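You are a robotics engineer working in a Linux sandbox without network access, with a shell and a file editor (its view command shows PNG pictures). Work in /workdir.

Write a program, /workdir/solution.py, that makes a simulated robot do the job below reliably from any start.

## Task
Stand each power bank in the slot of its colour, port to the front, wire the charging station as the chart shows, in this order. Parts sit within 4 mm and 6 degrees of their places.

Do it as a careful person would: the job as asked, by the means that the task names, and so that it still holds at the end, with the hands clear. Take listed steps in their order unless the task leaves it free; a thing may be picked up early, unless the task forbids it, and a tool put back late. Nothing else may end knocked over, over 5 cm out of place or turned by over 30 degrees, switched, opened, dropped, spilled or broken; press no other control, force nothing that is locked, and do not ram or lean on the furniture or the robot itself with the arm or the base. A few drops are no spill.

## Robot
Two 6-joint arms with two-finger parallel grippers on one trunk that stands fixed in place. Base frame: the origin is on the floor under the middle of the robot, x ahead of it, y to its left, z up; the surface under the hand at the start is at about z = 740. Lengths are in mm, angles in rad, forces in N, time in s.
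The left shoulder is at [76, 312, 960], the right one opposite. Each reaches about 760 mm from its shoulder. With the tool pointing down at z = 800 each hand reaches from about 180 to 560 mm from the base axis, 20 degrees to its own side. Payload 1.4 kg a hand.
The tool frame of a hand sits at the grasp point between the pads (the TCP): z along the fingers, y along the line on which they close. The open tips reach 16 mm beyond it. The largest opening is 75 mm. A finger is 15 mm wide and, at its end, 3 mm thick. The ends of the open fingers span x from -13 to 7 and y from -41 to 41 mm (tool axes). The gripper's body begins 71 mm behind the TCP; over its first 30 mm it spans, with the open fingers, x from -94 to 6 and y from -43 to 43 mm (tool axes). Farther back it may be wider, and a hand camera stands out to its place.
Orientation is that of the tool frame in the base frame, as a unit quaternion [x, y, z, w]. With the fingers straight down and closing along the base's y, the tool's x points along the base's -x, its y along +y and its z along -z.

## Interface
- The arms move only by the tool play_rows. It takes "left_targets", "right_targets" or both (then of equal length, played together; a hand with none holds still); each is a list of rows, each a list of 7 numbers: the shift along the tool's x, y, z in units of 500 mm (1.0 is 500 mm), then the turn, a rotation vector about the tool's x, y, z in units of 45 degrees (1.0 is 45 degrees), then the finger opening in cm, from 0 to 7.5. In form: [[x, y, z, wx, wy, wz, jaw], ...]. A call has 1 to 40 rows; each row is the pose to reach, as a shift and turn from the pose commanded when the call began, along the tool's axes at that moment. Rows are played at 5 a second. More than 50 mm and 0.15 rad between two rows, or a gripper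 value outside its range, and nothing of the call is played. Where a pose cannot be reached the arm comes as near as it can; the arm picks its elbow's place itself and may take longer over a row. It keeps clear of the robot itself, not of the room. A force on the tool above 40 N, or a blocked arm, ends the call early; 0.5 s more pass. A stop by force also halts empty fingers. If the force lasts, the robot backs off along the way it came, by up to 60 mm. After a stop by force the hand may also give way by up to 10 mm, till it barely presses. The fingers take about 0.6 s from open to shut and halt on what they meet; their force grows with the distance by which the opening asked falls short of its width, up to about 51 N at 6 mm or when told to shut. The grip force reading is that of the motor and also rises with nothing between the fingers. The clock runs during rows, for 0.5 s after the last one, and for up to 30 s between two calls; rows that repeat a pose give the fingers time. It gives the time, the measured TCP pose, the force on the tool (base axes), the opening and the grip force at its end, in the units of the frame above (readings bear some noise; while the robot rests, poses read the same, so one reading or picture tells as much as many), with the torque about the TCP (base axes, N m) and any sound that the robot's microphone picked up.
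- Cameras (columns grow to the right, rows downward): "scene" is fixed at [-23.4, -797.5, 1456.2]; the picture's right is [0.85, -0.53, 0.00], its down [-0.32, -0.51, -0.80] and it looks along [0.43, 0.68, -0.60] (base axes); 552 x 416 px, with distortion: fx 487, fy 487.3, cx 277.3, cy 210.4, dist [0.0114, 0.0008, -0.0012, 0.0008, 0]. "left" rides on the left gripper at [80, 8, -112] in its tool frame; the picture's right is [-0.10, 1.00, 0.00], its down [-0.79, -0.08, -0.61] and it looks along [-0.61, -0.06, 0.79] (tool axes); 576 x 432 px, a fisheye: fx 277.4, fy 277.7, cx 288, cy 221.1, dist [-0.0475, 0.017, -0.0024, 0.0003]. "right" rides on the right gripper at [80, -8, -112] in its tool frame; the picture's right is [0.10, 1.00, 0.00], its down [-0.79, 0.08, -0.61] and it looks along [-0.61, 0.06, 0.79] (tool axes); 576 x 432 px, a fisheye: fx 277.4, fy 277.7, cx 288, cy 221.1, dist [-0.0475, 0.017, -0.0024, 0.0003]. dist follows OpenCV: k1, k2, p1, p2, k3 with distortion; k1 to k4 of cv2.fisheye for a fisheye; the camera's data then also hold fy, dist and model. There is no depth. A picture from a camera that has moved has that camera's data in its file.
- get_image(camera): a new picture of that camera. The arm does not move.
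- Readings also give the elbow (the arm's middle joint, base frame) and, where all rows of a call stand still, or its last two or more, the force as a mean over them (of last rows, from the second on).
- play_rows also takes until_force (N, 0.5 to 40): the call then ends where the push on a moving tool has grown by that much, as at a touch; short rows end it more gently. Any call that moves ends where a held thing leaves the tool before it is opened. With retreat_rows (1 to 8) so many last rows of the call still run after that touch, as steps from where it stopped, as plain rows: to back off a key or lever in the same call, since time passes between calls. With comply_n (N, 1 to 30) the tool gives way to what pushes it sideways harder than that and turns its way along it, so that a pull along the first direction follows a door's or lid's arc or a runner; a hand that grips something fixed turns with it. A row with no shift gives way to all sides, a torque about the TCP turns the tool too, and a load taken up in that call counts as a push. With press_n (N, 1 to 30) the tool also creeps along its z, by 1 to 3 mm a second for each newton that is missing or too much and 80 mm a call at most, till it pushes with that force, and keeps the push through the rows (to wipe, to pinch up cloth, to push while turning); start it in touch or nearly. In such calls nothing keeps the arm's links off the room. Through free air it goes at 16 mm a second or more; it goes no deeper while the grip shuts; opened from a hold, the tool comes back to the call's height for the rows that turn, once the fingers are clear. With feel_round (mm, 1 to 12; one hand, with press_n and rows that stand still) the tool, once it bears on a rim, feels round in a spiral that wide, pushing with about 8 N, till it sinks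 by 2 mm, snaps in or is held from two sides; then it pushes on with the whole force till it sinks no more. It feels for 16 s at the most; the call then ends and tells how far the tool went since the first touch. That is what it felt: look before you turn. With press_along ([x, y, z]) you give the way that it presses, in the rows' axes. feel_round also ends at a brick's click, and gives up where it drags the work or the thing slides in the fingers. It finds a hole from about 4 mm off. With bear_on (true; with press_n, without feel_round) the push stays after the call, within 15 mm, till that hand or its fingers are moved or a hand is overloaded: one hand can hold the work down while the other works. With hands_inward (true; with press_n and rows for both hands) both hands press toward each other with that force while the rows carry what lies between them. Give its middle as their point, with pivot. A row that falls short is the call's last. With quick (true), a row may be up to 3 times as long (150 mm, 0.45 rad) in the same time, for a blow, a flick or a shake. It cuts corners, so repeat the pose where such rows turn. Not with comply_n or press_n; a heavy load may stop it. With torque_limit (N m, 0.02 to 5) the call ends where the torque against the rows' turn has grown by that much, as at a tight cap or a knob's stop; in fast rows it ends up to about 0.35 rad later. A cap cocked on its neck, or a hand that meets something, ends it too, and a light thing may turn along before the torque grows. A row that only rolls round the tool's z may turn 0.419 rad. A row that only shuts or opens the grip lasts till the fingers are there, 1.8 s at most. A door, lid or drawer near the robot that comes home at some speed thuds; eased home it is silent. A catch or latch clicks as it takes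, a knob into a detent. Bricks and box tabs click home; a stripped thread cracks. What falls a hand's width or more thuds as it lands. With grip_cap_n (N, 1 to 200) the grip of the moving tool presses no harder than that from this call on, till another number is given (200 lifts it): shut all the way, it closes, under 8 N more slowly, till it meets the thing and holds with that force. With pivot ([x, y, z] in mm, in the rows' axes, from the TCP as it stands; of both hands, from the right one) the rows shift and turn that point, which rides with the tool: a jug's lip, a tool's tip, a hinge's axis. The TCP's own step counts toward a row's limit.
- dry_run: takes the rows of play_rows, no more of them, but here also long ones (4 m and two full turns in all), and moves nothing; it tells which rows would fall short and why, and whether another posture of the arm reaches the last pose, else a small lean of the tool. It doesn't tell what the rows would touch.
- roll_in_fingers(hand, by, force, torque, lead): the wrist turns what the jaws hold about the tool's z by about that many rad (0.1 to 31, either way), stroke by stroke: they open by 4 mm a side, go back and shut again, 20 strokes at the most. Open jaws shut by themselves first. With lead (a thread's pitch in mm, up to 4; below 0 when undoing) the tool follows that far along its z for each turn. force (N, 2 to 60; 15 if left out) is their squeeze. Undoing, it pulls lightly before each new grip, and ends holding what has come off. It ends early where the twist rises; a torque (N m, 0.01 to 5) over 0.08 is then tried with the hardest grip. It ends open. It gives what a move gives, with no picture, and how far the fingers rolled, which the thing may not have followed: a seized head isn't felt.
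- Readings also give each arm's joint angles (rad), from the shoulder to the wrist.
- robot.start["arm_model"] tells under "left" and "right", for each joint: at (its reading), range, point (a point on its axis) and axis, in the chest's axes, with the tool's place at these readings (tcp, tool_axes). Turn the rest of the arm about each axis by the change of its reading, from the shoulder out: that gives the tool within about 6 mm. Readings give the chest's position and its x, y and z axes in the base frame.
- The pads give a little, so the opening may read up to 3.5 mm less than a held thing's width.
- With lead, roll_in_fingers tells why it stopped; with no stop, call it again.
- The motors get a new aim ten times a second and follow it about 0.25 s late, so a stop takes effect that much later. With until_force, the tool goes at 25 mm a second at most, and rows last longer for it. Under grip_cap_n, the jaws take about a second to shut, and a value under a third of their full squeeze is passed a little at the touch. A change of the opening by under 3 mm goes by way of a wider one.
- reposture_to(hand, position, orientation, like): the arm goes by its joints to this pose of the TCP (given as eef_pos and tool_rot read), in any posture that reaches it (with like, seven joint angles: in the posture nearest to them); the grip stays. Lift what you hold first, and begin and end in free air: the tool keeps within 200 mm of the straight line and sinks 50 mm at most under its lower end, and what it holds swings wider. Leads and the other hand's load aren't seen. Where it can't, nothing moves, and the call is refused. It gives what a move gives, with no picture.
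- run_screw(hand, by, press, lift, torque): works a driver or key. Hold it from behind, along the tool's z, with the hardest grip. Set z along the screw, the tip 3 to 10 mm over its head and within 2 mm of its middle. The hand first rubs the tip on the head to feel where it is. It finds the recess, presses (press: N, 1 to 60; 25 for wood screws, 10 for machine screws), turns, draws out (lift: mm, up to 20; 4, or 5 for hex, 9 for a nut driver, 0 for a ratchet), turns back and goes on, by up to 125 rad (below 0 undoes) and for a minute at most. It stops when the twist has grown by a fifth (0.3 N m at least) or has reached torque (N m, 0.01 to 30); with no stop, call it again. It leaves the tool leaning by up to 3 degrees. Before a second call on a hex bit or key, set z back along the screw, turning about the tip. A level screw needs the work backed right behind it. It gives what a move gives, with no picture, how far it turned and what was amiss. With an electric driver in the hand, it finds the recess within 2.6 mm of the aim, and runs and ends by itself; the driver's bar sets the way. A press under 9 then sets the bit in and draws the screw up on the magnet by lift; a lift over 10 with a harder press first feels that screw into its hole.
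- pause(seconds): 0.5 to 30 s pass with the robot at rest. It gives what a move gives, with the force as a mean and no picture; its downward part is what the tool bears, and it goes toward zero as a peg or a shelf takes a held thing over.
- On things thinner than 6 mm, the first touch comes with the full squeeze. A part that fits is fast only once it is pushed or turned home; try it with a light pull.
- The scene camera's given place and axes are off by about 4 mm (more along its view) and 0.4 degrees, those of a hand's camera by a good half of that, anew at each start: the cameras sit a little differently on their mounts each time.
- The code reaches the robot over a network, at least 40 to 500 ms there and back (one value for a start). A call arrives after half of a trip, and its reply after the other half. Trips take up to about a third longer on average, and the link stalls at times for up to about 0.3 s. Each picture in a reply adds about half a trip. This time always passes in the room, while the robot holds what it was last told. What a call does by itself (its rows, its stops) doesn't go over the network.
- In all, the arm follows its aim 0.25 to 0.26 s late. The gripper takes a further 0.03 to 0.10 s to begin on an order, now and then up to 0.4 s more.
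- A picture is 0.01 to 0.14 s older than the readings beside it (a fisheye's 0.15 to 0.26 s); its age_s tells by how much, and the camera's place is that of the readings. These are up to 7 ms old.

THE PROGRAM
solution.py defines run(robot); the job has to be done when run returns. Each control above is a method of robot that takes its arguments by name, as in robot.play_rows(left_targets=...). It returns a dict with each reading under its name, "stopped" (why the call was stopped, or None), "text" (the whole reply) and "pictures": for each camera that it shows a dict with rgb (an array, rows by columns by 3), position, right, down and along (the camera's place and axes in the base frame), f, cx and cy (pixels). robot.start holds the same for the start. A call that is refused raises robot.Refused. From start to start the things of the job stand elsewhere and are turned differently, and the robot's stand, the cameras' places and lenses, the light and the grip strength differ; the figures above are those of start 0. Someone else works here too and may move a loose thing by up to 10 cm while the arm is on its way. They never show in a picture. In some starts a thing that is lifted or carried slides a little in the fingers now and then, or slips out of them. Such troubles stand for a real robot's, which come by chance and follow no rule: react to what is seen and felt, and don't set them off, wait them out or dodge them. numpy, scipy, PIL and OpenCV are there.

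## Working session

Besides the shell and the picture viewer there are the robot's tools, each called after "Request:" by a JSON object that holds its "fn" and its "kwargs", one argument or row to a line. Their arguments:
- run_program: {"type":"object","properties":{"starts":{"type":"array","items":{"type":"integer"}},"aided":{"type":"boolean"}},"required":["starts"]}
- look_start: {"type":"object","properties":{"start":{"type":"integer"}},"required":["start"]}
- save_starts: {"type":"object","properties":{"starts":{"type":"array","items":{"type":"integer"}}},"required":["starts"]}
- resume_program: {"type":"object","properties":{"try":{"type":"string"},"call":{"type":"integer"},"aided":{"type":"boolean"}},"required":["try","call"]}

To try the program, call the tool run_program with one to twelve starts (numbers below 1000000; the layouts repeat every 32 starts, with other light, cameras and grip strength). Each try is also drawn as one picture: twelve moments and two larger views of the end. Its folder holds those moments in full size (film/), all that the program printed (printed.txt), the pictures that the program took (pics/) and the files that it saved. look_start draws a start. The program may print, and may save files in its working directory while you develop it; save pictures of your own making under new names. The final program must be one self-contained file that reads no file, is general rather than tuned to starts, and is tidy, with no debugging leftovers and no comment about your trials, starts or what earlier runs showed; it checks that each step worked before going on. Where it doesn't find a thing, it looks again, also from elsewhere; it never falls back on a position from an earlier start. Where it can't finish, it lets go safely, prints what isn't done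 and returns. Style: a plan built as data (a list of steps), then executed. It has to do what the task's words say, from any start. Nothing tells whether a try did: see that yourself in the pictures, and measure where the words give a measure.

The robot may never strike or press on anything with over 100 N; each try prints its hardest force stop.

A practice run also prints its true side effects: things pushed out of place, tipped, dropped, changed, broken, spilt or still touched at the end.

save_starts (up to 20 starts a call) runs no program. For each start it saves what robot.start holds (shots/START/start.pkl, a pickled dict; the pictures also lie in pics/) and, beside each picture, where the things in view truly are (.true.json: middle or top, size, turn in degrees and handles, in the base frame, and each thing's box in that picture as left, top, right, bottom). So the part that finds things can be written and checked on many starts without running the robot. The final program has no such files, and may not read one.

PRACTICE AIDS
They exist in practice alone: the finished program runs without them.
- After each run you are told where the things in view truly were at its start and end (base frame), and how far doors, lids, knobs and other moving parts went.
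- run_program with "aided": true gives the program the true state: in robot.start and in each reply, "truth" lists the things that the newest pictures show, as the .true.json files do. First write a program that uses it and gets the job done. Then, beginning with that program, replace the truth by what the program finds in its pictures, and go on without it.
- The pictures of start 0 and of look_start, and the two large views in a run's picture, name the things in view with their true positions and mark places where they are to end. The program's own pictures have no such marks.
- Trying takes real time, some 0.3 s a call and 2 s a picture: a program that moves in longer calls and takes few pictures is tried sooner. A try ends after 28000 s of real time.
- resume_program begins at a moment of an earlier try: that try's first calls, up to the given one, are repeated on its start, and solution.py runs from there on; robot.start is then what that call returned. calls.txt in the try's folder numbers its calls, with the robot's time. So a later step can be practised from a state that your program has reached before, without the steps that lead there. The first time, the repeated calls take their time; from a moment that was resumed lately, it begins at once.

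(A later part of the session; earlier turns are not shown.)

View /workdir/runs/023_start51/film.png

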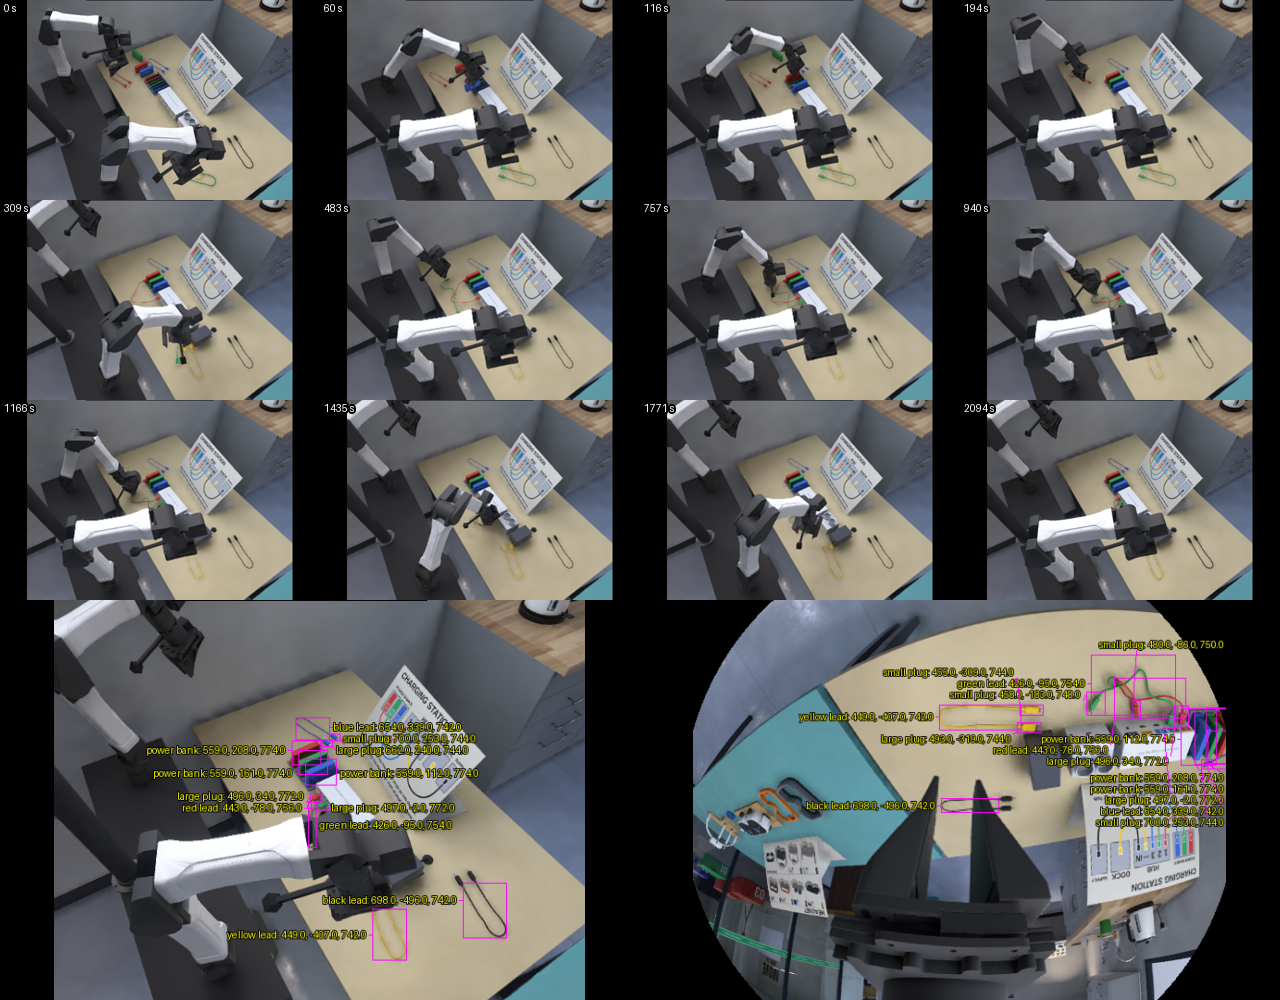

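```bash
cd /workdir && awk '/=== connect green/{f=1} /=== connect blue/{f=0} f{print}' runs/023_start19/log.txt | grep -v "stroke miss\| shut \| lose " | cut -c1-180 | head -130
```

```text
 116   288 === connect green small plug green bank
 119   296 look [-141. -371.] right st True
 119   296 found green small plug [-151.7 -377.4    4.3] h128.1 p-0.0 r0.0 231 turn -128 | no truth
 119   296 found green large plug [-119.5 -349.6    4.3] h132.5 p-0.0 r0.0 247 turn -132 | true small [361.0, -416.0, 744.0] h128 tilt90 z[740.0, 749.0]
 121   301 see_again True [-150.9 -378.7   10.1] h126.9 p-0.0 r0.0 fit 0.96/47 st False | no truth
 121   301 close_on right green small plug [ 317.6 -426.3  749.1] yaw-56 lean-33 roll-0 open 27 cost 1.5
 124   309 holding 11.9 hold [-0.3  0.   1.3] h-180.0 p-33.3 r-0.0
 124   309 rest green small plug [-82.  -14.    4.5] h120.0 p-0.0 r0.0 [402.3 -64.9 743.8] yaw-63 lean-33 roll-0
 126   320 release green small plug [-82.2 -13.7   7.1] h119.9 p0.0 r0.1
 131   331 look [-81. -12.] right st True
 131   331 found green small plug [-72.9 -20.3   4.2] h103.5 p0.0 r0.0 233 turn -104 | true small [437.0, -61.0, 744.0] h-76 tilt90 z[740.0, 749.0]
 133   336 look [-107. -255.] right st True
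 135   341 see_again True [-73.1 -20.    3.8] h103.5 p0.0 r0.0 fit 0.98/50 st True | true small [437.0, -61.0, 744.0] h-76 tilt90 z[740.0, 749.0]
 135   341 close_on right green small plug [408.3 -74.  746.5] yaw70 lean-44 roll-6 open 38 cost 5.1
 138   349 holding 11.5 hold [-1.3  0.  -1.7] h0.0 p42.1 r0.0
 138   349 lay -1
 142   368 see_held False fit 0.49/8 change [0. 0. 0. 0. 0. 0.] open 11.5 st True
 146   380   TOUCH small green bank [-2.2  0.7 -1.2] -1.2
 147   383   AFTER False [-0.55  2.13 -2.71]
 148   386   TOUCH small green bank [-2.2 -0.4 -0.1] -0.1
 149   390   AFTER False [ -4.91  -3.49 -10.04]
 151   395 STOPPED stopped in row 10 (right hand): the arm was blocked; the commanded pose is now the measured one
 153   397 TROUBLE in push_in : stopped in row 10 (right hand): the arm was blocked; the commanded pose is now the measured one
 153   397 recover
 154   399 rest green small plug [-126.   250.     4.5] h0.0 p0.0 r0.0 [362.7 199.3 749.3] yaw-3 lean-42 roll0
 156   404 release green small plug [-127.   247.3    3.5] h-0.1 p-0.9 r-0.9
 159   410 STOPPED stopped in row 7 (right hand): the arm was blocked; the commanded pose is now the measured one
 161   412 TROUBLE in release : stopped in row 7 (right hand): the arm was blocked; the commanded pose is now the measured one
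 161   412 === connect green small plug green bank
 164   424 look [-127.  247.] left st True
 164   424 found green small plug [-123.3  249.6    3.7] h42.6 p-0.0 r-0.0 227 turn -43 | true small [384.0, 210.0, 748.0] h-138 tilt90 z[740.0, 755.0]
 164   424 found green large plug [-151.5  -59.7    3.7] h-93.0 p-0.0 r0.0 430 turn 93 | true large [358.0, -94.0, 744.0] h89 tilt90 z[740.0, 749.0]
 166   430 see_again True [-126.1  249.9    9.4] h42.7 p-0.0 r-0.0 fit 0.81/39 st True | true small [384.0, 210.0, 748.0] h-138 tilt90 z[740.0, 755.0]
 166   430 close_on left green small plug [367.7 198.1 749. ] yaw40 lean-33 roll-0 open 27 cost 0.0
 169   438 holding 14.4 hold [2.7 0.  2.9] h-0.0 p33.0 r0.0
 169   438 rest green small plug [-60.  272.    6.3] h15.0 p-0.0 r-0.0 [435.  217.2 743.3] yaw12 lean-33 roll-0
 171   444 release green small plug [-59.4 271.4   9. ] h14.8 p-0.0 r-0.1
 176   454 look [-59. 271.] left st True
 176   454 found green small plug [-55.6 271.4   3.6] h22.0 p-0.0 r-0.0 231 turn -22 | true small [451.0, 231.0, 748.0] h-158 tilt90 z[740.0, 756.0]
 178   459 see_again True [-56.2 271.9   8.1] h22.5 p-0.0 r-0.0 fit 0.80/37 st True | true small [451.0, 231.0, 748.0] h-158 tilt90 z[740.0, 756.0]
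 178   459 close_on left green small plug [438.5 216.6 748.4] yaw20 lean-40 roll-0 open 27 cost 0.4
 181   467 holding 13.7 hold [1.8 0.  2.2] h-0.0 p40.3 r-0.0
 181   467 rest green small plug [-104.   294.     5.8] h15.0 p-0.0 r-0.0 [392.9 241.5 743.9] yaw12 lean-40 roll-0
 183   472 release green small plug [-106.2  295.1    8.1] h14.8 p0.1 r0.0
 188   481 look [-106.  295.] left st True
 188   481 found green small plug [-109.4  298.2    3.5] h43.7 p-0.0 r-0.0 226 turn -44 | true small [398.0, 256.0, 748.0] h-137 tilt90 z[740.0, 755.0]
 190   486 see_again True [-111.4  297.1    9.2] h43.5 p-0.0 r-0.0 fit 0.82/38 st True | true small [398.0, 256.0, 748.0] h-137 tilt90 z[740.0, 755.0]
 190   486 close_on left green small plug [384.8 244.4 748.9] yaw40 lean-33 roll-0 open 27 cost 0.0
 193   494 holding 14.0 hold [2.3 0.  2.5] h-0.0 p33.1 r-0.0
 193   494 rest green small plug [-170.   228.     5.7] h45.0 p-0.0 r-0.0 [323.  178.7 743.3] yaw42 lean-33 roll-0
 195   500 release green small plug [-171.8  229.4    9.2] h44.6 p-0.9 r0.5
 200   511 look [-172.  229.] left st True
 200   511 found green small plug [-171.2  236.2    3.6] h84.1 p0.0 r-0.0 229 turn -84 | true small [337.0, 196.0, 748.0] h-95 tilt90 z[740.0, 756.0]
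 202   519 see_again True [-172.5  239.6    7.7] h85.1 p-0.0 r-0.0 fit 0.78/39 st True | true small [337.0, 196.0, 748.0] h-95 tilt90 z[740.0, 756.0]
 202   519 close_on left green small plug [321.4 189.7 747.4] yaw67 lean-33 roll-0 open 31 cost 1.5
 205   527 holding 7.9 hold [1.7 0.  2.1] h0.0 p33.1 r90.0
 205   527 rest green small plug [-126.   250.    15.6] h15.0 p0.0 r40.0 [368.8 196.5 754.8] yaw12 lean-33 roll-50
 207   538 release green small plug [-126.5  248.4   14. ] h14.6 p-0.2 r40.1
 212   549 look [-127.  248.] left st True
 212   549 found green large plug [-163.4  -15.6    3.5] h-117.5 p0.0 r0.0 359 turn 117 | true large [346.0, -56.0, 744.0] h63 tilt90 z[740.0, 749.0]
 212   549 found green small plug [-126.7  245.8    5.5] h56.5 p-0.0 r90.0 233 turn -57 | true small [382.0, 204.0, 746.0] h-122 tilt90 z[740.0, 753.0]
 214   556 see_again True [-164.1  -17.9    4.3] h-117.1 p-0.0 r0.0 fit 0.99/58 st True | true large [346.0, -56.0, 744.0] h63 tilt90 z[740.0, 749.0]
 214   556 close_on left green large plug [316.8 -66.  744. ] yaw-120 lean-33 roll0 open 30 cost 0.0
 217   564 holding 14.8 hold [ 1.6  0.  -2. ] h-0.0 p32.9 r-0.0
 217   564 lay 1
 221   584 see_held True fit 0.99/16 change [ 1.7 -0.   0.5  0.  -1.8  0. ] open 14.8 st True
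 224   592   TOUCH large hub 2 [ 3.   0.2 -0.1] 1.1
 225   596 HEARD snap
 225   596   AFTER True [ 7.4  -0.86  0.22]
 225   596 release green large plug [-13.6  37.   31.8] h0.4 p-1.2 r-0.6
 228   601 === connect green small plug green bank
 230   605 look [-130.  283.] left st True
 230   605 found green small plug [-151.6  307.6    3.6] h68.9 p-0.0 r-0.0 262 turn -69 | true small [356.0, 266.0, 747.0] h-111 tilt90 z[740.0, 754.0]
 232   610 see_again True [-153.7  305.8    8.8] h70.1 p-0.0 r-0.0 fit 0.81/38 st True | true small [356.0, 266.0, 747.0] h-111 tilt90 z[740.0, 754.0]
 232   610 close_on left green small plug [343.7 254.8 748.4] yaw67 lean-33 roll-0 open 27 cost 0.0
 235   618 holding 14.4 hold [2.5 0.  3. ] h-0.0 p32.8 r-0.0
 235   618 rest green small plug [-126.   250.     6.3] h75.0 p-0.0 r-0.0 [368.6 198.1 743.2] yaw72 lean-33 roll-0
 237   624 release green small plug [-127.3  250.5    8.7] h75.4 p0.1 r0.2
 242   634 look [-127.  251.] left st True
 242   634 found green small plug [-132.5  262.7    5.6] h48.4 p-0.0 r90.0 231 turn -48 | true small [376.0, 222.0, 746.0] h-158 tilt90 z[740.0, 753.0]
 244   638 see_again True [-131.7  263.8    5.8] h48.6 p-0.0 r90.0 fit 0.99/46 st True | true small [376.0, 222.0, 746.0] h-158 tilt90 z[740.0, 753.0]
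 244   638 close_on left green small plug [363.1 211.8 743.4] yaw46 lean-33 roll-0 open 23 cost 0.0
 247   646 holding 7.9 hold [2.  0.  0.4] h-0.0 p33.2 r90.0
 247   646 rest green small plug [-60.  272.   15.6] h45.0 p-0.0 r40.0 [435.4 215.2 755.6] yaw42 lean-33 roll-50
 249   654 release green small plug [-59.  271.7  12.8] h44.9 p-0.3 r40.0
 254   666 look [-59. 272.] left st True
 254   666 found green small plug [-57.7 265.7   5.7] h25.7 p-0.0 r90.0 234 turn -26 | true small [451.0, 225.0, 746.0] h118 tilt90 z[740.0, 753.0]
 256   671 see_again True [-57.3 266.    5.7] h26.0 p-0.0 r90.0 fit 0.99/47 st True | true small [451.0, 225.0, 746.0] h118 tilt90 z[740.0, 753.0]
 256   671 close_on left green small plug [437.3 210.4 743.3] yaw23 lean-33 roll-0 open 23 cost 0.0
 259   679 holding 7.9 hold [0.5 0.  1.7] h-0.0 p33.1 r90.0
 259   679 rest green small plug [-148.   228.    15.6] h30.0 p0.0 r140.0 [345.5 179.1 755.4] yaw27 lean-33 roll50
 261   688 release green small plug [-147.5  227.1   12.8] h30.1 p-0.2 r139.8
 266   698 look [-148.  227.] left st True
 266   698 found green small plug [-163.7  249.     5.7] h61.2 p-0.0 r90.0 226 turn -61 | true small [345.0, 207.0, 746.0] h-136 tilt90 z[740.0, 753.0]
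 268   704 see_again True [-163.6  250.6    5.8] h61.4 p-0.0 r90.0 fit 0.99/46 st True | true small [345.0, 207.0, 746.0] h-136 tilt90 z[740.0, 753.0]
 268   704 close_on left green small plug [330.7 200.2 743.4] yaw58 lean-33 roll-0 open 23 cost 0.0
 271   712 holding 7.9 hold [2.1 0.  0.6] h-0.0 p32.8 r90.0
 271   712 rest green small plug [-126.    74.    15.6] h15.0 p-0.0 r40.0 [358.3  21.2 755.4] yaw12 lean-33 roll-50
 273   721 release green small plug [-125.7   74.2   13. ] h14.6 p0.1 r39.9
 278   732 look [-126.   74.] left st True
 278   732 found green small plug [-143.2   97.9    3.7] h84.5 p-0.0 r-0.0 229 turn -85 | true small [366.0, 56.0, 744.0] h85 tilt90 z[740.0, 749.0]
 280   737 see_again True [-143.2   99.1    4.2] h85.7 p-0.0 r-0.0 fit 0.99/56 st True | true small [366.0, 56.0, 744.0] h85 tilt90 z[740.0, 749.0]
 280   737 close_on left green small plug [343.5  47.5 743.8] yaw53 lean-33 roll-0 open 38 cost 3.0
 283   745 holding 11.9 hold [ 0.7  0.  -1. ] h-0.0 p33.0 r0.0
 285   750 see_held True fit 1.00/16 change [ 5.4 -0.   1.2  0.   0.9 -0. ] open 11.9 st True
 288   758   TOUCH small green bank [ 0.3  0.5 -1.1] -0.8
 289   762 HEARD snap
 289   762   AFTER True [ 4.74 -0.59  1.89]
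 289   762 release green small plug [-13.6 200.   36. ] h-0.2 p-0.3 r0.1
```

```bash
cd /workdir && cat src/70_ways.py; sed -n 1,172p src/40_things.py
```

```text
# ---------------------------------------------------------------- keeping clear, and ways to grip

ROBOT_BODY = np.array([[(-200, -430, 500), (163, 430, 915)], [(-60, 230, 900), (125, 370, 1080)],
                       [(-60, -370, 900), (125, -230, 1080)]], float)
HALF_TURN = pose(axes=rz(np.pi))
REGRIP = 6.0                    # what a grip costs more if the thing must be set down again


class Room:
    """Boxes that the hand keeps clear of: a list of (pose, boxes in that frame)."""

    def __init__(self, groups):
        self.groups = []
        for T, boxes in groups:
            self.add(T, boxes)

    def add(self, T, boxes):
        self.groups.append((inv(T), boxes.mean(1), (boxes[:, 1] - boxes[:, 0]) / 2))

    def clearance(self, T, balls):
        points, least = apply(T, balls[:, :3]), np.inf
        for into, middles, halves in self.groups:
            beyond = np.abs(apply(into, points)[:, None] - middles) - halves
            distance = np.linalg.norm(np.maximum(beyond, 0), axis=2) + np.minimum(beyond.max(2), 0)
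            least = min(least, (distance.min(1) - balls[:, 3]).min())
        return least


def over_table(T, balls):
    return (apply(T, balls[:, :3])[:, 2] - balls[:, 3]).min() - TABLE


def thing_balls(thing, T=np.eye(4)):
    """Points on a thing, in the frame that its pose T is given in."""
    points = np.concatenate([grid(*[np.linspace(a, b, 2 + int((b - a) / 15)) for a, b in box.T])
                             for box in thing.shape.boxes[:2]])
    return np.c_[apply(T, points), np.zeros(len(points))]


def bearing(arm, point):
    return np.arctan2(*(point - SHOULDERS[arm.hand])[1::-1])


def leant(arm, T, most=60):
    """Joint angles for the tool at T, leant outward about its fingertips as far as that needs; or None."""
    tip = apply(T, FINGERTIP)
    out = rz(bearing(arm, tip))
    for lean in range(0, most + 1, 10):
        axes = out @ ry(-lean * DEG) @ out.T @ T[:3, :3]
        q = arm.joints_for(pose(tip - axes @ FINGERTIP, axes))
        if q is not None:
            return q
    return None


def raised(arm, q, height):
    """A posture with the fingers so much higher, leant outward and drawn in as far as that needs."""
    T, out = lifted(arm.tool_at(q), height), rz(q[0])
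    for lean, inward in sorted(grid(np.arange(0, 61, 10), np.arange(-40, 201, 20)),
                               key=lambda pair: pair[0] + abs(pair[1])):
        found = arm.joints_for(pose(T[:3, 3] - inward * out[:, 0], out @ ry(-lean * DEG) @ out.T @ T[:3, :3]))
        if found is not None:
            return found
    return q


def swing(postures, step=40):
    """Joint angles from one posture to the next, gentle at the end."""
    path = []
    for a, b in zip(postures, postures[1:]):
        count = int(max(np.linalg.norm((b - a) * LEVERS), 330 * np.abs(b - a).max()) / step) + 1
        path.extend(np.linspace(a, b, count + 1)[1:])
    before = path[-2] if len(path) > 1 else postures[0]
    return path[:-1] + [before + (path[-1] - before) * part for part in (0.6, 0.9, 1.0)]


def viewpoint(target, yaw, lean, distance):
    """A pose of the tool from which its camera has a free view of the target."""
    axes = tool_axes(yaw, lean)
    return pose(target - axes @ (EYE + distance * np.array([-0.3, 0, 0.954])), axes)


def upright(thing, T=None):
    """A frame on the thing with z as near to up as may be and y across it, and its size in that frame."""
    T = thing.pose if T is None else T
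    turn = max(ON_EDGE + FLAT + ON_END * thing.is_bank, key=lambda one: T[2, :3] @ one[:, 2])
    return T @ pose(axes=turn), thing.size @ np.abs(turn).round()


def has_fallen(thing, T=None):
    T = thing.pose if T is None else T
    return thing.is_bank and T is not None and T[2, 2] < np.abs(T[2, :2]).max()


def merit(axes):
    """How near a bank that is turned so has come to standing: 2 upright, 1 on its end, else 0."""
    return 2 * (axes[2, 2] > 0.7) + (abs(axes[2, 0]) > 0.7)


def best_stance(thing, hold):
    """The best way to turn a held thing for setting it down, with the hand still above it.

    A bank that lay flat or upside down comes to stand on its end, and from there upright. A plug that is held
    by its broad sides is tilted, one way and then the other, so that it drops flat.
    """
    stances = ON_EDGE * int(abs(hold[1, 1]) > 0.7)
    if thing.is_bank:
        stances = sorted(stances + ON_END + FLAT, key=merit, reverse=True)
    else:
        stances += [rx(roll * DEG) for roll in (-40, 40, -140, 140)[::(-1) ** len(thing.tries)]]
    return min(stances, key=lambda stance: max(stance[2] @ hold[2, :3], -0.54 if thing.is_bank else -0.4))


def levelled(thing, T, eye=None):
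    """A pose made level if it nearly is; and moved along the line of sight from `eye` to rest on the table."""
    frame, size = upright(thing, T)
    above, place = frame[2, 3] - TABLE - size[2] / 2, frame[:3, 3]
    if frame[2, 2] < np.cos((9 if above < 4 else 5) * DEG):
        return T
    if eye is not None and above < 4:
        place = place - (place - eye) * above / (place - eye)[2]
    return pose(place, rz(heading(frame))) @ inv(frame) @ T


def squared(hold):
    """How a thing lies in the hand once the pads have shut on it, if it lay at `hold` before."""
    k = 1 + np.abs(hold[1, 1:3]).argmax()
    turn = Rotation.align_vectors([[0, np.sign(hold[1, k]), 0]], [hold[:3, k]])[0].as_matrix()
    return pose(hold[:3, 3] * [1, 0, 1], turn @ hold[:3, :3])


def excess(thing, hold, opening):
    """How much wider the shut fingers stand than they should on a thing that lies in them so."""
    return opening + 1 - np.abs(hold[1, :3]) @ thing.size


@dataclass
class Grip:
    """A way to take a thing: the tool's pose in the thing's upright frame, and the opening beforehand."""
    tool: np.ndarray
    opening: float
    spare: float                # room between each open finger and the thing
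    cost: float


def fingers_on(point, axes, opening):
    """The tool's pose with the fingertips' middle over a point and their lowest corner level with it."""
    corners = grid([FINGER[0, 1], FINGER_BACK], [-opening / 2 - 3, opening / 2 + 3], [0]) @ axes.T
    return pose(point - corners[:, 2].min() * UP - axes @ FINGERTIP, axes)


@functools.cache
def plug_grips(*size):
    grips = []
    for back, skew, lean, roll, spare in grid([0, 1], [0, -15, 15, -30, 30], [33, 28, 40, 20, 0, -20, -35, 45],
                                              [0, -7, 7], [7, 4]):
        axes = rx(roll * DEG) @ tool_axes((180 * back + skew) * DEG, lean * DEG)
        opening = (2 * spare + size[1] + 12 * abs(np.sin(skew * DEG))) / np.cos(skew * DEG)
        cost = 1.5 * back + abs(skew) / 10 + abs(roll) / 4 + abs(lean - 33) / 20 + (7 - spare) / 2
        grips.append(Grip(fingers_on(np.array([-1.0, 0, -size[2] / 2]), axes, opening), opening, spare, cost))
    return sorted(grips, key=lambda grip: grip.cost)


@functools.cache
def bank_grips(fallen, *size):
    """A fallen bank is best gripped with a strong lean: it can then be given a quarter turn."""
    leans = {43: 0, 50: 0, 37: 1, -43: 1, 20: 1, 0: 1} if fallen else {15: 0, 0: 0.75, 30: 0.75, 42: 1.35, -15: 1.5}
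    grips = []
    for back, lean, along, gap, skew, roll, shallow in grid([0, 1], list(leans), [0, -15, 15, -30, 30], [24, 16, 10],
                                                            [0, -15, 15, -30, 30], [0, -10, 10, -20, 20],
                                                            [0, 6][:1 + (size[2] == BANK[1])]):
        axes = rx(roll * DEG) @ tool_axes((180 * back + skew) * DEG, lean * DEG)
        tip = np.array([along, 0.0, size[2] / 2 - max(18, 0.36 * size[2]) + shallow])
        opening = size[1] + gap + 0.5 * abs(skew) + 0.3 * abs(roll)
        cost = leans[lean] + (along / 15) ** 2 + (24 - gap) / 8 + abs(skew) / 3 + abs(roll) / 2 + shallow / 3
        if opening <= WIDE_OPEN and abs(along) < 0.4 * size[0]:
            grips.append(Grip(pose(tip - axes @ FINGERTIP, axes), opening, gap / 2, cost))
    return sorted(grips, key=lambda grip: grip.cost)


# ---------------------------------------------------------------- the things of the job

PORT_HEIGHT = 32.0
HUB_PORTS = {"hub 1": ("red", 76), "hub 2": ("green", 38), "hub 3": ("blue", 0),
             "hub DOCK": ("yellow", -38), "hub IN": ("dark", -76)}
OTHER_PORTS = {"dock": -165, "supply": -262}
SLOTS = {"red": 248, "green": 200, "blue": 152}
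SLOT_FLOOR = 6.2
BANK = np.array([100.0, 22.0, 56.0])
BANK_PORT = np.array([-50.0, 0.0, 0.0])
IN_SLOT = np.array([50.7, 0.0, SLOT_FLOOR + 28])        # the middle of a bank that is pushed back
ON_EDGE, ON_END = [rx(0), rx(np.pi)], [ry(np.pi / 2), ry(-np.pi / 2)]      # the ways that a bank can rest
FLAT = [rx(np.pi / 2), rx(-np.pi / 2)]
PLUGS = {"large": ((26, 16, 9), (8, 12, 4.5)),          # housing and tip: length, width, height
         "small": ((26, 13, 9), (6, 8.3, 2.6)),
         "round": ((26, 11, 11), (9, 5.5, 5.5))}
LEAD_SPAN = 245.0               # how far a plug trails behind the other when that is drawn along


@functools.cache
def station_shape(*banks):
    """The station, with banks (ink, y) in their slots.

    The origin is on the table under the hub's middle port; x points into the hub.
    """
    shape = Shape(6).box((0, 85), (-100, 100), (0, 65), "pale", 5, 0.3)
    for ink, y in HUB_PORTS.values():
        mouth = (6.8, 6.8) if ink == "dark" else (14, 6.2)
        shape.mark((0, y, 51.5), 30, 13.3, ink, pitch=3)
        shape.mark((0, y, PORT_HEIGHT), *mouth, "dark", ink == "dark", pitch=2)
    y = OTHER_PORTS["dock"]
    shape.box((0, 85), (y - 45, y + 45), (0, 65), "pale", 5, 0.3)
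    shape.mark((0, y, 51.5), 30, 13.2, "yellow", pitch=3)
    shape.mark((0, y, PORT_HEIGHT), 10.3, 4.2, "dark", pitch=2)
    shape.box((25, 62), (y - 38, y + 38), (65, 82), "pale", weight=0)
    y = OTHER_PORTS["supply"]
    shape.box((0, 105), (y - 30, y + 30), (0, 65), "dark", 5, 0.5, 5)
    shape.box((105, 168), (y - 16, y + 18), (0, 12), "dark", weight=0)
    shape.box((-11.2, 106), (125.5, 274.5), (0, SLOT_FLOOR), "dark", 0, 0.3)
    shape.box((101.3, 106), (125.5, 274.5), (0, 34), "dark", weight=0)
    for ink, y in SLOTS.items():
        for side in (-1, 1):
            shape.box((-0.8, 101.3), (y + side * 12.6, y + side * 15.9), (SLOT_FLOOR, 28.8), ink, 0, 0.4)
        shape.box((-7, -0.8), (y - 15.9, y + 15.9), (SLOT_FLOOR, 15), ink, 0, 0.7, 3)
    fixed = len(shape.boxes)
    for ink, y in banks:
        shape.box(*np.outer(BANK, [-0.5, 0.5]) + np.c_[IN_SLOT + (0, y, 0)], ink, 3, 0.3)
    shape.samples = shape.samples[(shape.samples[:, 15] < fixed) | (shape.samples[:, 2] > 38)]
    return shape


def bank_shape(ink):
    """The origin is the bank's middle; the port looks along -x."""
    return Shape(4).box(*np.outer(BANK, [-0.5, 0.5]), ink, 3)


def slotted_bank_shape(ink):
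    """The part of a bank that shows above the walls of a slot."""
    shape = bank_shape(ink)
    shape.samples = shape.samples[shape.samples[:, 2] > 10]
    return shape


@functools.cache
def plug_shape(kind, ink):
    """The origin is the housing's middle; the tip points along x."""
    housing, tip = PLUGS[kind]
    half = housing[0] / 2
    shape = Shape(1.6).box(*np.outer(housing, [-0.5, 0.5]), ink, 2)
    shape.box((half - 1.5, half + tip[0]), *np.outer(tip[1:], [-0.5, 0.5]), "pale",
              2.6 if kind == "round" else 0.4, 0.3)
    shape.box((-half - 10, -half + 3), (-3, 3), (-3, 3), ink, 2.7, 0.4)
    return shape.box((-half - 25, -half - 8), (-2, 2), (-2, 2), ink, weight=0)


@functools.cache
def plug_ends(kind, ink, held):
    """The edges of a plug that show in the fingers (shoulders and front) or in a port (shoulders and flanks)."""
    housing = np.array(PLUGS[kind][0])
    x, y, z = housing / 2 - 2
    shape = Shape(0.8 if held else 2).box(*np.outer(housing, [-0.5, 0.5]), ink, weight=0)
    for side, up in grid([-1, 1], [-1, 1]):
        shape.edge((-x, side * 3.4, up * z), (-x, side * (y + 0.7), up * z), (-1, 0, 0), (0, 0, up), 2, ink,
                   pitch=(y - 2.7) / 4)
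        if held:
            shape.edge((x, 0, up * z), (x, side * 3, up * z), (1, 0, 0), (0, 0, up), 2, ink)
        else:
            shape.edge((-x, side * y, up * z), (-3, side * y, up * z), (0, side, 0), (0, 0, up), 2, ink)
    return shape


STATION = station_shape()
CHART_LEAN = pose(axes=ry(28 * DEG))
CHART_BOARD = np.array([[(-2, -210, 0), (6, 210, 318)]], float)
CHART_FOOT = np.array([[(0, -210, 0), (175, 210, 3)]], float)
CHART_LINES = {"red": (171, 56, 107), "green": (139, 31, 85), "blue": (107, 5, 63),     # a drawn lead's two
               "yellow": (-20, -106, 109), "dark": (-46, -172, 72)}                     # ends, and its lowest point
GAPS = np.array([[(0, -292, 0), (105, 290, 12)]], float)
RACK = np.array([[(-7, 136, 0), (106, 264, 29)]], float)
WALL = np.array([[(-600, 630, -100), (900, 900, 900)]], float)
TABLE_TOP = np.array([[-225.0, -610], [470, 610]])


@dataclass(eq=False)
class Thing:
    """A bank or a plug, and where it was last seen."""
    kind: str
    ink: str
    pose: np.ndarray = None
    range: float = np.inf       # from how far it was seen
    placed: bool = False
    port: str = None            # of a plug: where it belongs
    port_seen: bool = False     # of a bank: whether it is known which end has the port
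    tries: list = field(default_factory=list)           # the places where a hand went for it
    silhouettes: list = field(default_factory=list)     # of a bank that lies oddly: what the latest views show

    def __post_init__(self):
        self.is_bank = self.kind == "bank"
        self.size = BANK if self.is_bank else np.array(PLUGS[self.kind][0], float)
        self.shape = bank_shape(self.ink) if self.is_bank else plug_shape(self.kind, self.ink)

    def __str__(self):
        colour = "black" if self.ink == "dark" else self.ink
        return f"{colour} bank" if self.is_bank else f"{colour} {self.kind} plug"


# ---------------------------------------------------------------- the hand's own shape

FINGER = np.array([(16, -5.3, 2.7), (1.9, -17.9, 5.2), (-11, -26.2, 7.5), (-36, -42, 17.9),
                   (-50, -51, 25), (-64, -60, 28)])      # sections: z, front edge's x, thickness
FINGER_BACK = 6.0
FINGERTIP = np.array([0.0, 0.0, 16.0])
EYE = np.array([80.0, 0.0, -112.0])
WIDE_OPEN = 75.0


def finger_shape(opening):
    """The outline that the two fingers show to the hand's camera."""
    shape = Shape(3).box((0, 1), (0, 1), (-201, -200), "dark", weight=0)
    for side in (-1, 1):
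        y = side * (opening + 1) / 2
        corner = [(FINGER_BACK, y, FINGER[0, 0])]
        inner = corner + [(x, y, z) for z, x, _ in FINGER[:3]]
        outer = corner + [(FINGER_BACK, y + side * thick, z) for z, _, thick in FINGER[:4]]
        shape.rim(inner, (0, -side, 0), (-1, 0, 1), "dark").rim(outer, (1, 0, 0), (0, side, 1), "dark")
    return shape


def hand_parts(opening):
    """The corners of convex pieces that together make up what the camera sees of the hand."""
    parts = [grid([FINGER_BACK, -94], np.linspace(-66, 66, 7), [-64, -90]),
             grid([-10, -80], [-36, 0, 36], [-90, -170])]
    for side in (-1, 1):
        for sections in zip(FINGER, FINGER[1:]):
            parts.append(np.array([(x, side * ((opening + 1) / 2 + t), z) for z, front, thick in sections
                                   for x in (FINGER_BACK, front) for t in (0, thick)]))
    return parts


def hand_balls(opening):
    """Balls (x, y, z, radius) that fill the hand, for keeping it clear of things."""
    balls = [np.c_[grid(np.linspace(-86, -2, 5), np.linspace(-58, 58, 6), [-72, -95]), np.full(60, 9)],
             [(-44, 0, z, 38) for z in (-120, -160, -200, -240)],
             [(x, 0, EYE[2] - 8, 14) for x in (10, 35, 58)], [(*(EYE + [4, 0, -6]), 27)]]
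    for z in (16, 11, 6, 0, -8, -16, -26, -38, -50, -62):
        front, thick = (np.interp(-z, -FINGER[:, 0], FINGER[:, i]) for i in (1, 2))
        xs = np.linspace(front, FINGER_BACK, 3 + int(-front / 15))
        ys = np.outer([-1, 1], (opening + 1) / 2 + np.array([0, thick])).ravel()
        balls.append(grid(xs, ys, [z], [0]))
    return np.concatenate(balls)
```

```bash
cd /workdir && python3 dev/pv.py 23_51 3 1 - 125 137 139 141 148 156 && cp v/a.png v/b.png && python3 dev/pv.py 23_19 3 1 - 131 133 135 142 144 164 && cat src/50_arm.py | sed -n 1,335p
```

```text
# ---------------------------------------------------------------- the arms

SHOULDERS = {"left": np.array([60.0, 300, 960]), "right": np.array([60.0, -300, 960])}
UPPER_ARM, FOREARM, WRIST, HAND = 264.0, np.array([245.0, 0, 60]), 74.0, np.array([44, 0, 166.3])
FOREARM_LENGTH, FOREARM_BEND = np.linalg.norm(FOREARM), np.arctan2(FOREARM[2], FOREARM[0])
LOWEST = np.array([-100, -70, 24, -83, -83, -113]) * DEG
HIGHEST = np.array([100, 100, 165, 83, 83, 113]) * DEG
STIFFNESS = np.array([80, 80, 80, 10, 10, 10]) * 1000.0             # N mm a radian
FRICTION = np.array([0.43, 0.5, 0.66, 1.08, 1.05, 0.83]) * DEG      # how far a joint trails its aim
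LOAD_FRICTION = np.array([0, 0.13, 0.08, 0.3, 0, 0]) * DEG / 1000   # and how much more for a N mm of load
DROOP = np.array([0, 0.03, 0.03, 0.07, 0, 0]) * DEG / 1000          # how far its motor gives way to that load
BANK_WEIGHT = 1.9
WIND_UP = np.array([1.0, 1.5, 1.5, 2.0, 2.0, 2.0]) * DEG            # travel that surely breaks it loose
FLEX = np.array([0.3, 0.07, 0.04, 0.04, 0.12, 0.08])                # a link trails its motor by this part
SAG = np.array([0, 0.06, 0.17, 0, 0, 0]) * DEG / 1000               # a link sags this much for a N mm
LEVERS = np.array([450, 450, 380, 260, 180, 50])                    # from each joint to the fingertips


def chain(hand, q):
    """For six joint angles: a point on each axis, the axes, and the tool's pose."""
    turn = rz(q[0])
    shoulder = SHOULDERS[hand] + 20 * turn[:, 0]
    elbow = shoulder + turn @ ry(q[1]) @ (UPPER_ARM * UP)
    wrist = elbow + turn @ ry(q[1] + q[2] - np.pi / 2) @ FOREARM
    pitched = turn @ ry(q[1] + q[2] + q[3] - np.pi)
    swung = pitched @ rx(q[4])
    swivel = wrist - WRIST * pitched[:, 2]
    axes = swung @ rz(q[5]) @ FINGERS_DOWN
    return (np.array([SHOULDERS[hand], shoulder, elbow, wrist, swivel, swivel]),
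            np.array([UP, turn[:, 1], turn[:, 1], turn[:, 1], pitched[:, 0], swung[:, 2]]),
            pose(swivel + axes @ HAND, axes))


def bend(out, up):
    """Shoulder and elbow angles that put the wrist so far out and up, or None."""
    cosine = (out ** 2 + up ** 2 - UPPER_ARM ** 2 - FOREARM_LENGTH ** 2) / (2 * UPPER_ARM * FOREARM_LENGTH)
    if abs(cosine) > 1:
        return None
    elbow = np.arccos(cosine)
    inner = np.arctan2(FOREARM_LENGTH * np.sin(elbow), UPPER_ARM + FOREARM_LENGTH * cosine)
    return np.arctan2(out, up) - inner, elbow + FOREARM_BEND


def joints_of(hand, T):
    """The six joint angles for a pose of the tool, or None."""
    swivel = T[:3, 3] - T[:3, :3] @ HAND - SHOULDERS[hand]
    turn = np.arctan2(swivel[1], swivel[0])
    M = rz(-turn) @ T[:3, :3] @ FINGERS_DOWN
    pitch = np.arctan2(M[0, 2], M[2, 2])
    angles = bend(np.hypot(*swivel[:2]) - 20 + WRIST * np.sin(pitch), swivel[2] + WRIST * np.cos(pitch))
    if angles is None:
        return None
    return np.array([turn, *angles, pitch + np.pi - sum(angles),
                     np.arcsin(np.clip(-M[1, 2], -1, 1)), np.arctan2(M[1, 0], M[1, 1])])


def twists(hand, q):
    """How the tool moves for a small turn of each joint: one step in the base frame to a column."""
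    points, axes, _ = chain(hand, q)
    return np.c_[np.cross(points, axes), axes].T


def loads(hand, q):
    """The torques that the arm's weight puts on its joints."""
    points, axes, tool = chain(hand, q)
    weights = np.array([14, 10, 4.4, 9.8])
    middles = np.r_[(points[1:4] + points[2:5]) / 2, [apply(tool, [-40, 0, -110])]]
    torques = np.zeros(6)
    for j in (1, 2, 3):
        torques[j] = weights[j - 1:] @ (middles[j - 1:] - points[j]) @ [axes[j, 1], -axes[j, 0], 0]
    return torques


class Trouble(Exception):
    """A step went wrong; it may be tried again."""


class Link:
    """The robot, with its latest readings and the sounds that it has heard."""

    def __init__(self, robot):
        self.robot, self.reply, self.sounds, self.arms = robot, robot.start, set(), []

    def call(self, control, **arguments):
        try:
            reply = getattr(self.robot, control)(**arguments)
        except self.robot.Refused as refusal:
            raise Trouble(f"{control} was refused: {refusal}") from refusal
        self.sounds |= set(re.findall("[a-z]+", str(reply.get("heard"))))
        if control != "get_image":
            self.reply = reply
        return reply

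    def heard(self, sound):
        """Tells if this sound has come since it was last asked for."""
        came = sound in self.sounds
        self.sounds.discard(sound)
        return came


class Bearings:
    """A Kalman filter for where the station stands and how far each arm's readings are off.

    Its state: the station's x, y, z and heading; then, for each arm, six joint offsets and a step
    from the reckoned tool frame to the real one.
    """
    FIRST = {"left": 4, "right": 16}

    def __init__(self):
        arm = np.r_[np.full(6, 2.0 * DEG), np.full(3, 1.0), np.full(3, 0.6 * DEG)]
        self.state = np.r_[np.zeros(2), TABLE, np.zeros(25)]
        self.covariance = np.diag(np.r_[30, 30, 1.0, 5 * DEG, arm, arm] ** 2)

    @property
    def station(self):
        return pose(self.state[:3], rz(self.state[3]))

    def joint_offsets(self, hand):
        return self.state[self.FIRST[hand]:][:6]

    def hand_offset(self, hand):
        return nudge(self.state[self.FIRST[hand]:][6:12])

    def loosen(self, hand, travel):
        """The offsets change a little as the joints travel."""
        joints = self.FIRST[hand] + np.arange(6)
        self.covariance[joints, joints] += (0.04 * DEG) ** 2 + (0.15 * DEG) ** 2 * min(travel, 1.5)

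    def slope(self, arm):
        """How the station, as this arm's camera sees it, moves with the state."""
        H, first = np.zeros((6, len(self.state))), self.FIRST[arm.hand]
        back = adjoint(inv(self.station))
        H[:3, :3], H[5, 3] = self.station[:3, :3].T, 1
        H[:, first:first + 6] = -back @ twists(arm.hand, arm.bent(arm.joints))
        H[:, first + 6:first + 12] = -back @ adjoint(arm.tool)
        return H

    def doubt(self, arm):
        H = self.slope(arm)
        return H @ self.covariance @ H.T

    def correct(self, arm, fit):
        """Takes in a fit of the station to a picture of this arm's camera."""
        noise = np.linalg.inv(0.5 * fit.information + np.linalg.inv(spread(40, 10))) + spread(0.1, 0.03)
        before = self.state.copy()
        for _ in range(3):
            H = self.slope(arm)
            miss = offset(inv(arm.camera) @ self.station, fit.pose) + H @ (self.state - before)
            gain = self.covariance @ H.T @ np.linalg.inv(H @ self.covariance @ H.T + noise)
            self.state = before + gain @ miss
        self.covariance = self.covariance - gain @ H @ self.covariance
        self.covariance = (self.covariance + self.covariance.T) / 2


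class Arm:
    """Drives one arm by its joints, with their friction and their offsets made up for."""

    def __init__(self, link, hand, bearings):
        self.link, self.hand, self.bearings = link, hand, bearings
        link.arms.append(self)
        self.aim = self.motors
        self.jaw = min(self.opening, WIDE_OPEN)
        self.learnt = np.zeros((2, 6))                  # more of a lead for each joint, going down and up
        self.mount = None                               # the camera in the tool's frame
        self.held = None                                # the thing in the fingers
        self.hold = None                                # and its pose in the tool's frame

    # ---- what the readings tell

    def reading(self, name):
        return self.link.reply[f"{self.hand}_{name}"]

    @property
    def read_pose(self):
        axes = Rotation.from_quat(self.reading("tool_rot")).as_matrix()
        return pose(self.reading("eef_pos"), axes)

    @property
    def opening(self):
        return self.reading("opening")

    @property
    def motors(self):
        """The joint readings, refined by that of the tool's place, which has more digits."""
        read, side = self.reading("joint angles"), 1 if self.hand == "right" else -1
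        q = np.array([side * read[0], read[1], read[3], read[4], side * (np.pi / 2 - read[5]), -side * read[6]])
        points, axes, tool = chain(self.hand, q)
        J = np.cross(axes, tool[:3, 3] - points).T
        miss = self.reading("eef_pos") - tool[:3, 3]
        return q + J.T @ np.linalg.solve(J @ J.T + 100.0 ** 2 * np.eye(3), miss)

    @property
    def joints(self):
        motors = self.motors
        return motors - FLEX * (self.aim - motors)

    def bent(self, q):
        return q + self.bearings.joint_offsets(self.hand) + SAG * loads(self.hand, q)

    def tool_at(self, q):
        return chain(self.hand, self.bent(q))[2] @ self.bearings.hand_offset(self.hand)

    @property
    def tool(self):
        return self.tool_at(self.joints)

    @property
    def camera(self):
        return self.tool @ self.mount

    def joints_for(self, T, spare=0.0):
        """The joint angles that bring the real tool to T, or None if it is out of reach."""
        q = joints_of(self.hand, T @ inv(self.bearings.hand_offset(self.hand)))
        if q is None:
            return None
        q = q - self.bearings.joint_offsets(self.hand)
        if (q < LOWEST + spare).any() or (q > HIGHEST - spare).any():
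            return None
        return q - SAG * loads(self.hand, q)

    # ---- motion

    def take_aim(self, q):
        """Sets the commanded pose afresh, to that of these joint angles."""
        T, side = chain(self.hand, q)[2], 1 if self.hand == "right" else -1
        like = [side * q[0], q[1], 0, q[2], q[3], np.pi / 2 - side * q[4], -side * q[5]]
        try:
            self.link.call("reposture_to", hand=self.hand, position=T[:3, 3].tolist(),
                           orientation=Rotation.from_matrix(T[:3, :3]).as_quat().tolist(),
                           like=[float(a) for a in like])
            self.aim = np.array(q)
        except Trouble:
            self.aim = self.motors

    def play(self, aims, rest=0, jaw=None):
        """Commands these joint angles, one set to a row, and then rests for so many rows."""
        self.jaw = self.jaw if jaw is None else min(jaw, WIDE_OPEN)
        steps, before = [], self.aim
        for aim in aims:
            step = offset(chain(self.hand, before)[2], chain(self.hand, aim)[2])
            count = int(max(np.linalg.norm(step[:3]) / 42, np.linalg.norm(step[3:]) / 0.13)) + 1
            steps.extend(np.linspace(before, aim, count + 1)[1:])
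            before = aim
        steps += [before] * rest
        start = self.joints
        for first in range(0, len(steps), 40):
            origin, batch = chain(self.hand, self.aim)[2], steps[first:first + 40]
            rows = [(offset(origin, chain(self.hand, q)[2]) / np.repeat([500, np.pi / 4], 3)).tolist()
                    + [float(self.jaw) / 10] for q in batch]
            reply = self.link.call("play_rows", **{self.hand + "_targets": rows})
            self.aim = batch[-1]
            if reply["stopped"] or "short by" in reply["text"]:
                for arm in self.link.arms:              # a stop resets the commanded poses of both
                    arm.take_aim(arm.motors)
                raise Trouble(reply["stopped"] or f"the {self.hand} arm fell short")
        self.bearings.loosen(self.hand, np.abs(self.joints - start).max())

    def strain(self, q, force, point):
        """How far the aims must lead the joints at these angles, for a point in the tool's frame to press so."""
        points, axes, tool = chain(self.hand, self.bent(q))
        return np.cross(axes, apply(tool, point) - points) @ force / STIFFNESS

    def lead(self, q, steps):
        """How far the aims must lead the joints at these angles, for them to move the way of `steps`."""
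        load = loads(self.hand, q)
        friction = FRICTION + LOAD_FRICTION * np.abs(load)
        lead = np.where(steps > 0, self.learnt[1] + friction, self.learnt[0] - friction) - DROOP * load
        if self.held is not None and self.held.is_bank:
            lead += self.strain(q, BANK_WEIGHT * UP, self.hold[:3, 3])
        return lead

    def aims_along(self, path):
        """Aims that take the joints through these angles: each joint is led by as much as it trails."""
        before, lead, aims = self.joints, self.aim - self.joints, []
        for q in path:
            lead = np.where(np.abs(q - before) * LEVERS > 0.1, self.lead(q, q - before), lead)
            aims.append(q + lead)
            before = q
        return aims

    def follow(self, path, rest=2, jaw=None, free=True):
        """Takes the joints through these angles. In free air it learns how far they trail."""
        steps = np.diff([self.joints, *path], axis=0)[-5:]
        self.play(self.aims_along(path), rest, jaw)
        surprise = self.aim - self.joints - self.lead(self.joints, steps[-1])
        steady = (steps * steps[-1] > 0).all(0) & (np.abs(steps.sum(0)) > WIND_UP) & (np.abs(surprise) < 0.8 * DEG)
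        if free and rest:
            self.learnt[(steps[-1] > 0).astype(int), range(6)] += 0.25 * surprise * steady

    def reach(self, T):
        q = self.joints_for(T)
        if q is None:
            raise Trouble(f"out of the {self.hand} arm's reach")
        return q

    def line_to(self, goal, step):
        """The joint angles along a straight line to this pose, as far as it is within reach."""
        start = self.tool
        whole = offset(start, goal)
        count = int(max(np.linalg.norm(whole[:3]), 250 * np.linalg.norm(whole[3:])) / step) + 1
        path = [self.joints_for(start @ nudge(whole * (i + 1) / count)) for i in range(count)]
        return [q for q in path if q is not None] or [self.joints]

    def slide(self, goal, step=10.0, **options):
        self.follow(self.line_to(goal, step), **options)

    def stroke(self, goal, way, run_up, beyond):
        """Backs off, then passes through `goal` along `way` in one stroke, with all joints sliding."""
        there = self.reach(goal)
        travel = there - self.reach(shifted(goal, -run_up * way))
        extra = np.where(travel > 0, 1, -1) * np.maximum(WIND_UP - np.abs(travel), 0)
        start, back = there - travel - extra, []
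        left = run_up - (goal[:3, 3] - self.tool[:3, 3]) @ way
        if left > 8:
            back = self.line_to(shifted(self.tool, -0.6 * left * way), 0.4 * left)
        lead = self.lead(there, travel)
        parts = np.linspace(0, 1 + beyond / run_up, int((run_up + beyond) / 4) + 2)[1:]
        self.play(self.aims_along(back + [start, start]) +
                  [there + lead - (1 - part) * travel - max(0, 1 - part / 0.6) * extra for part in parts], 2)

    def shove(self, force, point):
        """A short push with this force, after which the arm goes slack."""
        push = self.joints + self.strain(self.joints, force, apply(inv(self.tool), point))
        with contextlib.suppress(Trouble):              # a hard push may count as a blocked arm
            self.play([push, push, self.joints], 2)

    def rub(self, goal, force):
        """Slides to a pose while the fingertips press down with this force."""
        extra = self.strain(self.joints, -force * UP, FINGERTIP)
        self.play([aim + extra for aim in self.aims_along(self.line_to(goal, 7))], 1)

    def grip(self, jaw, rest=0):
        self.play([self.aim], rest, jaw)
```

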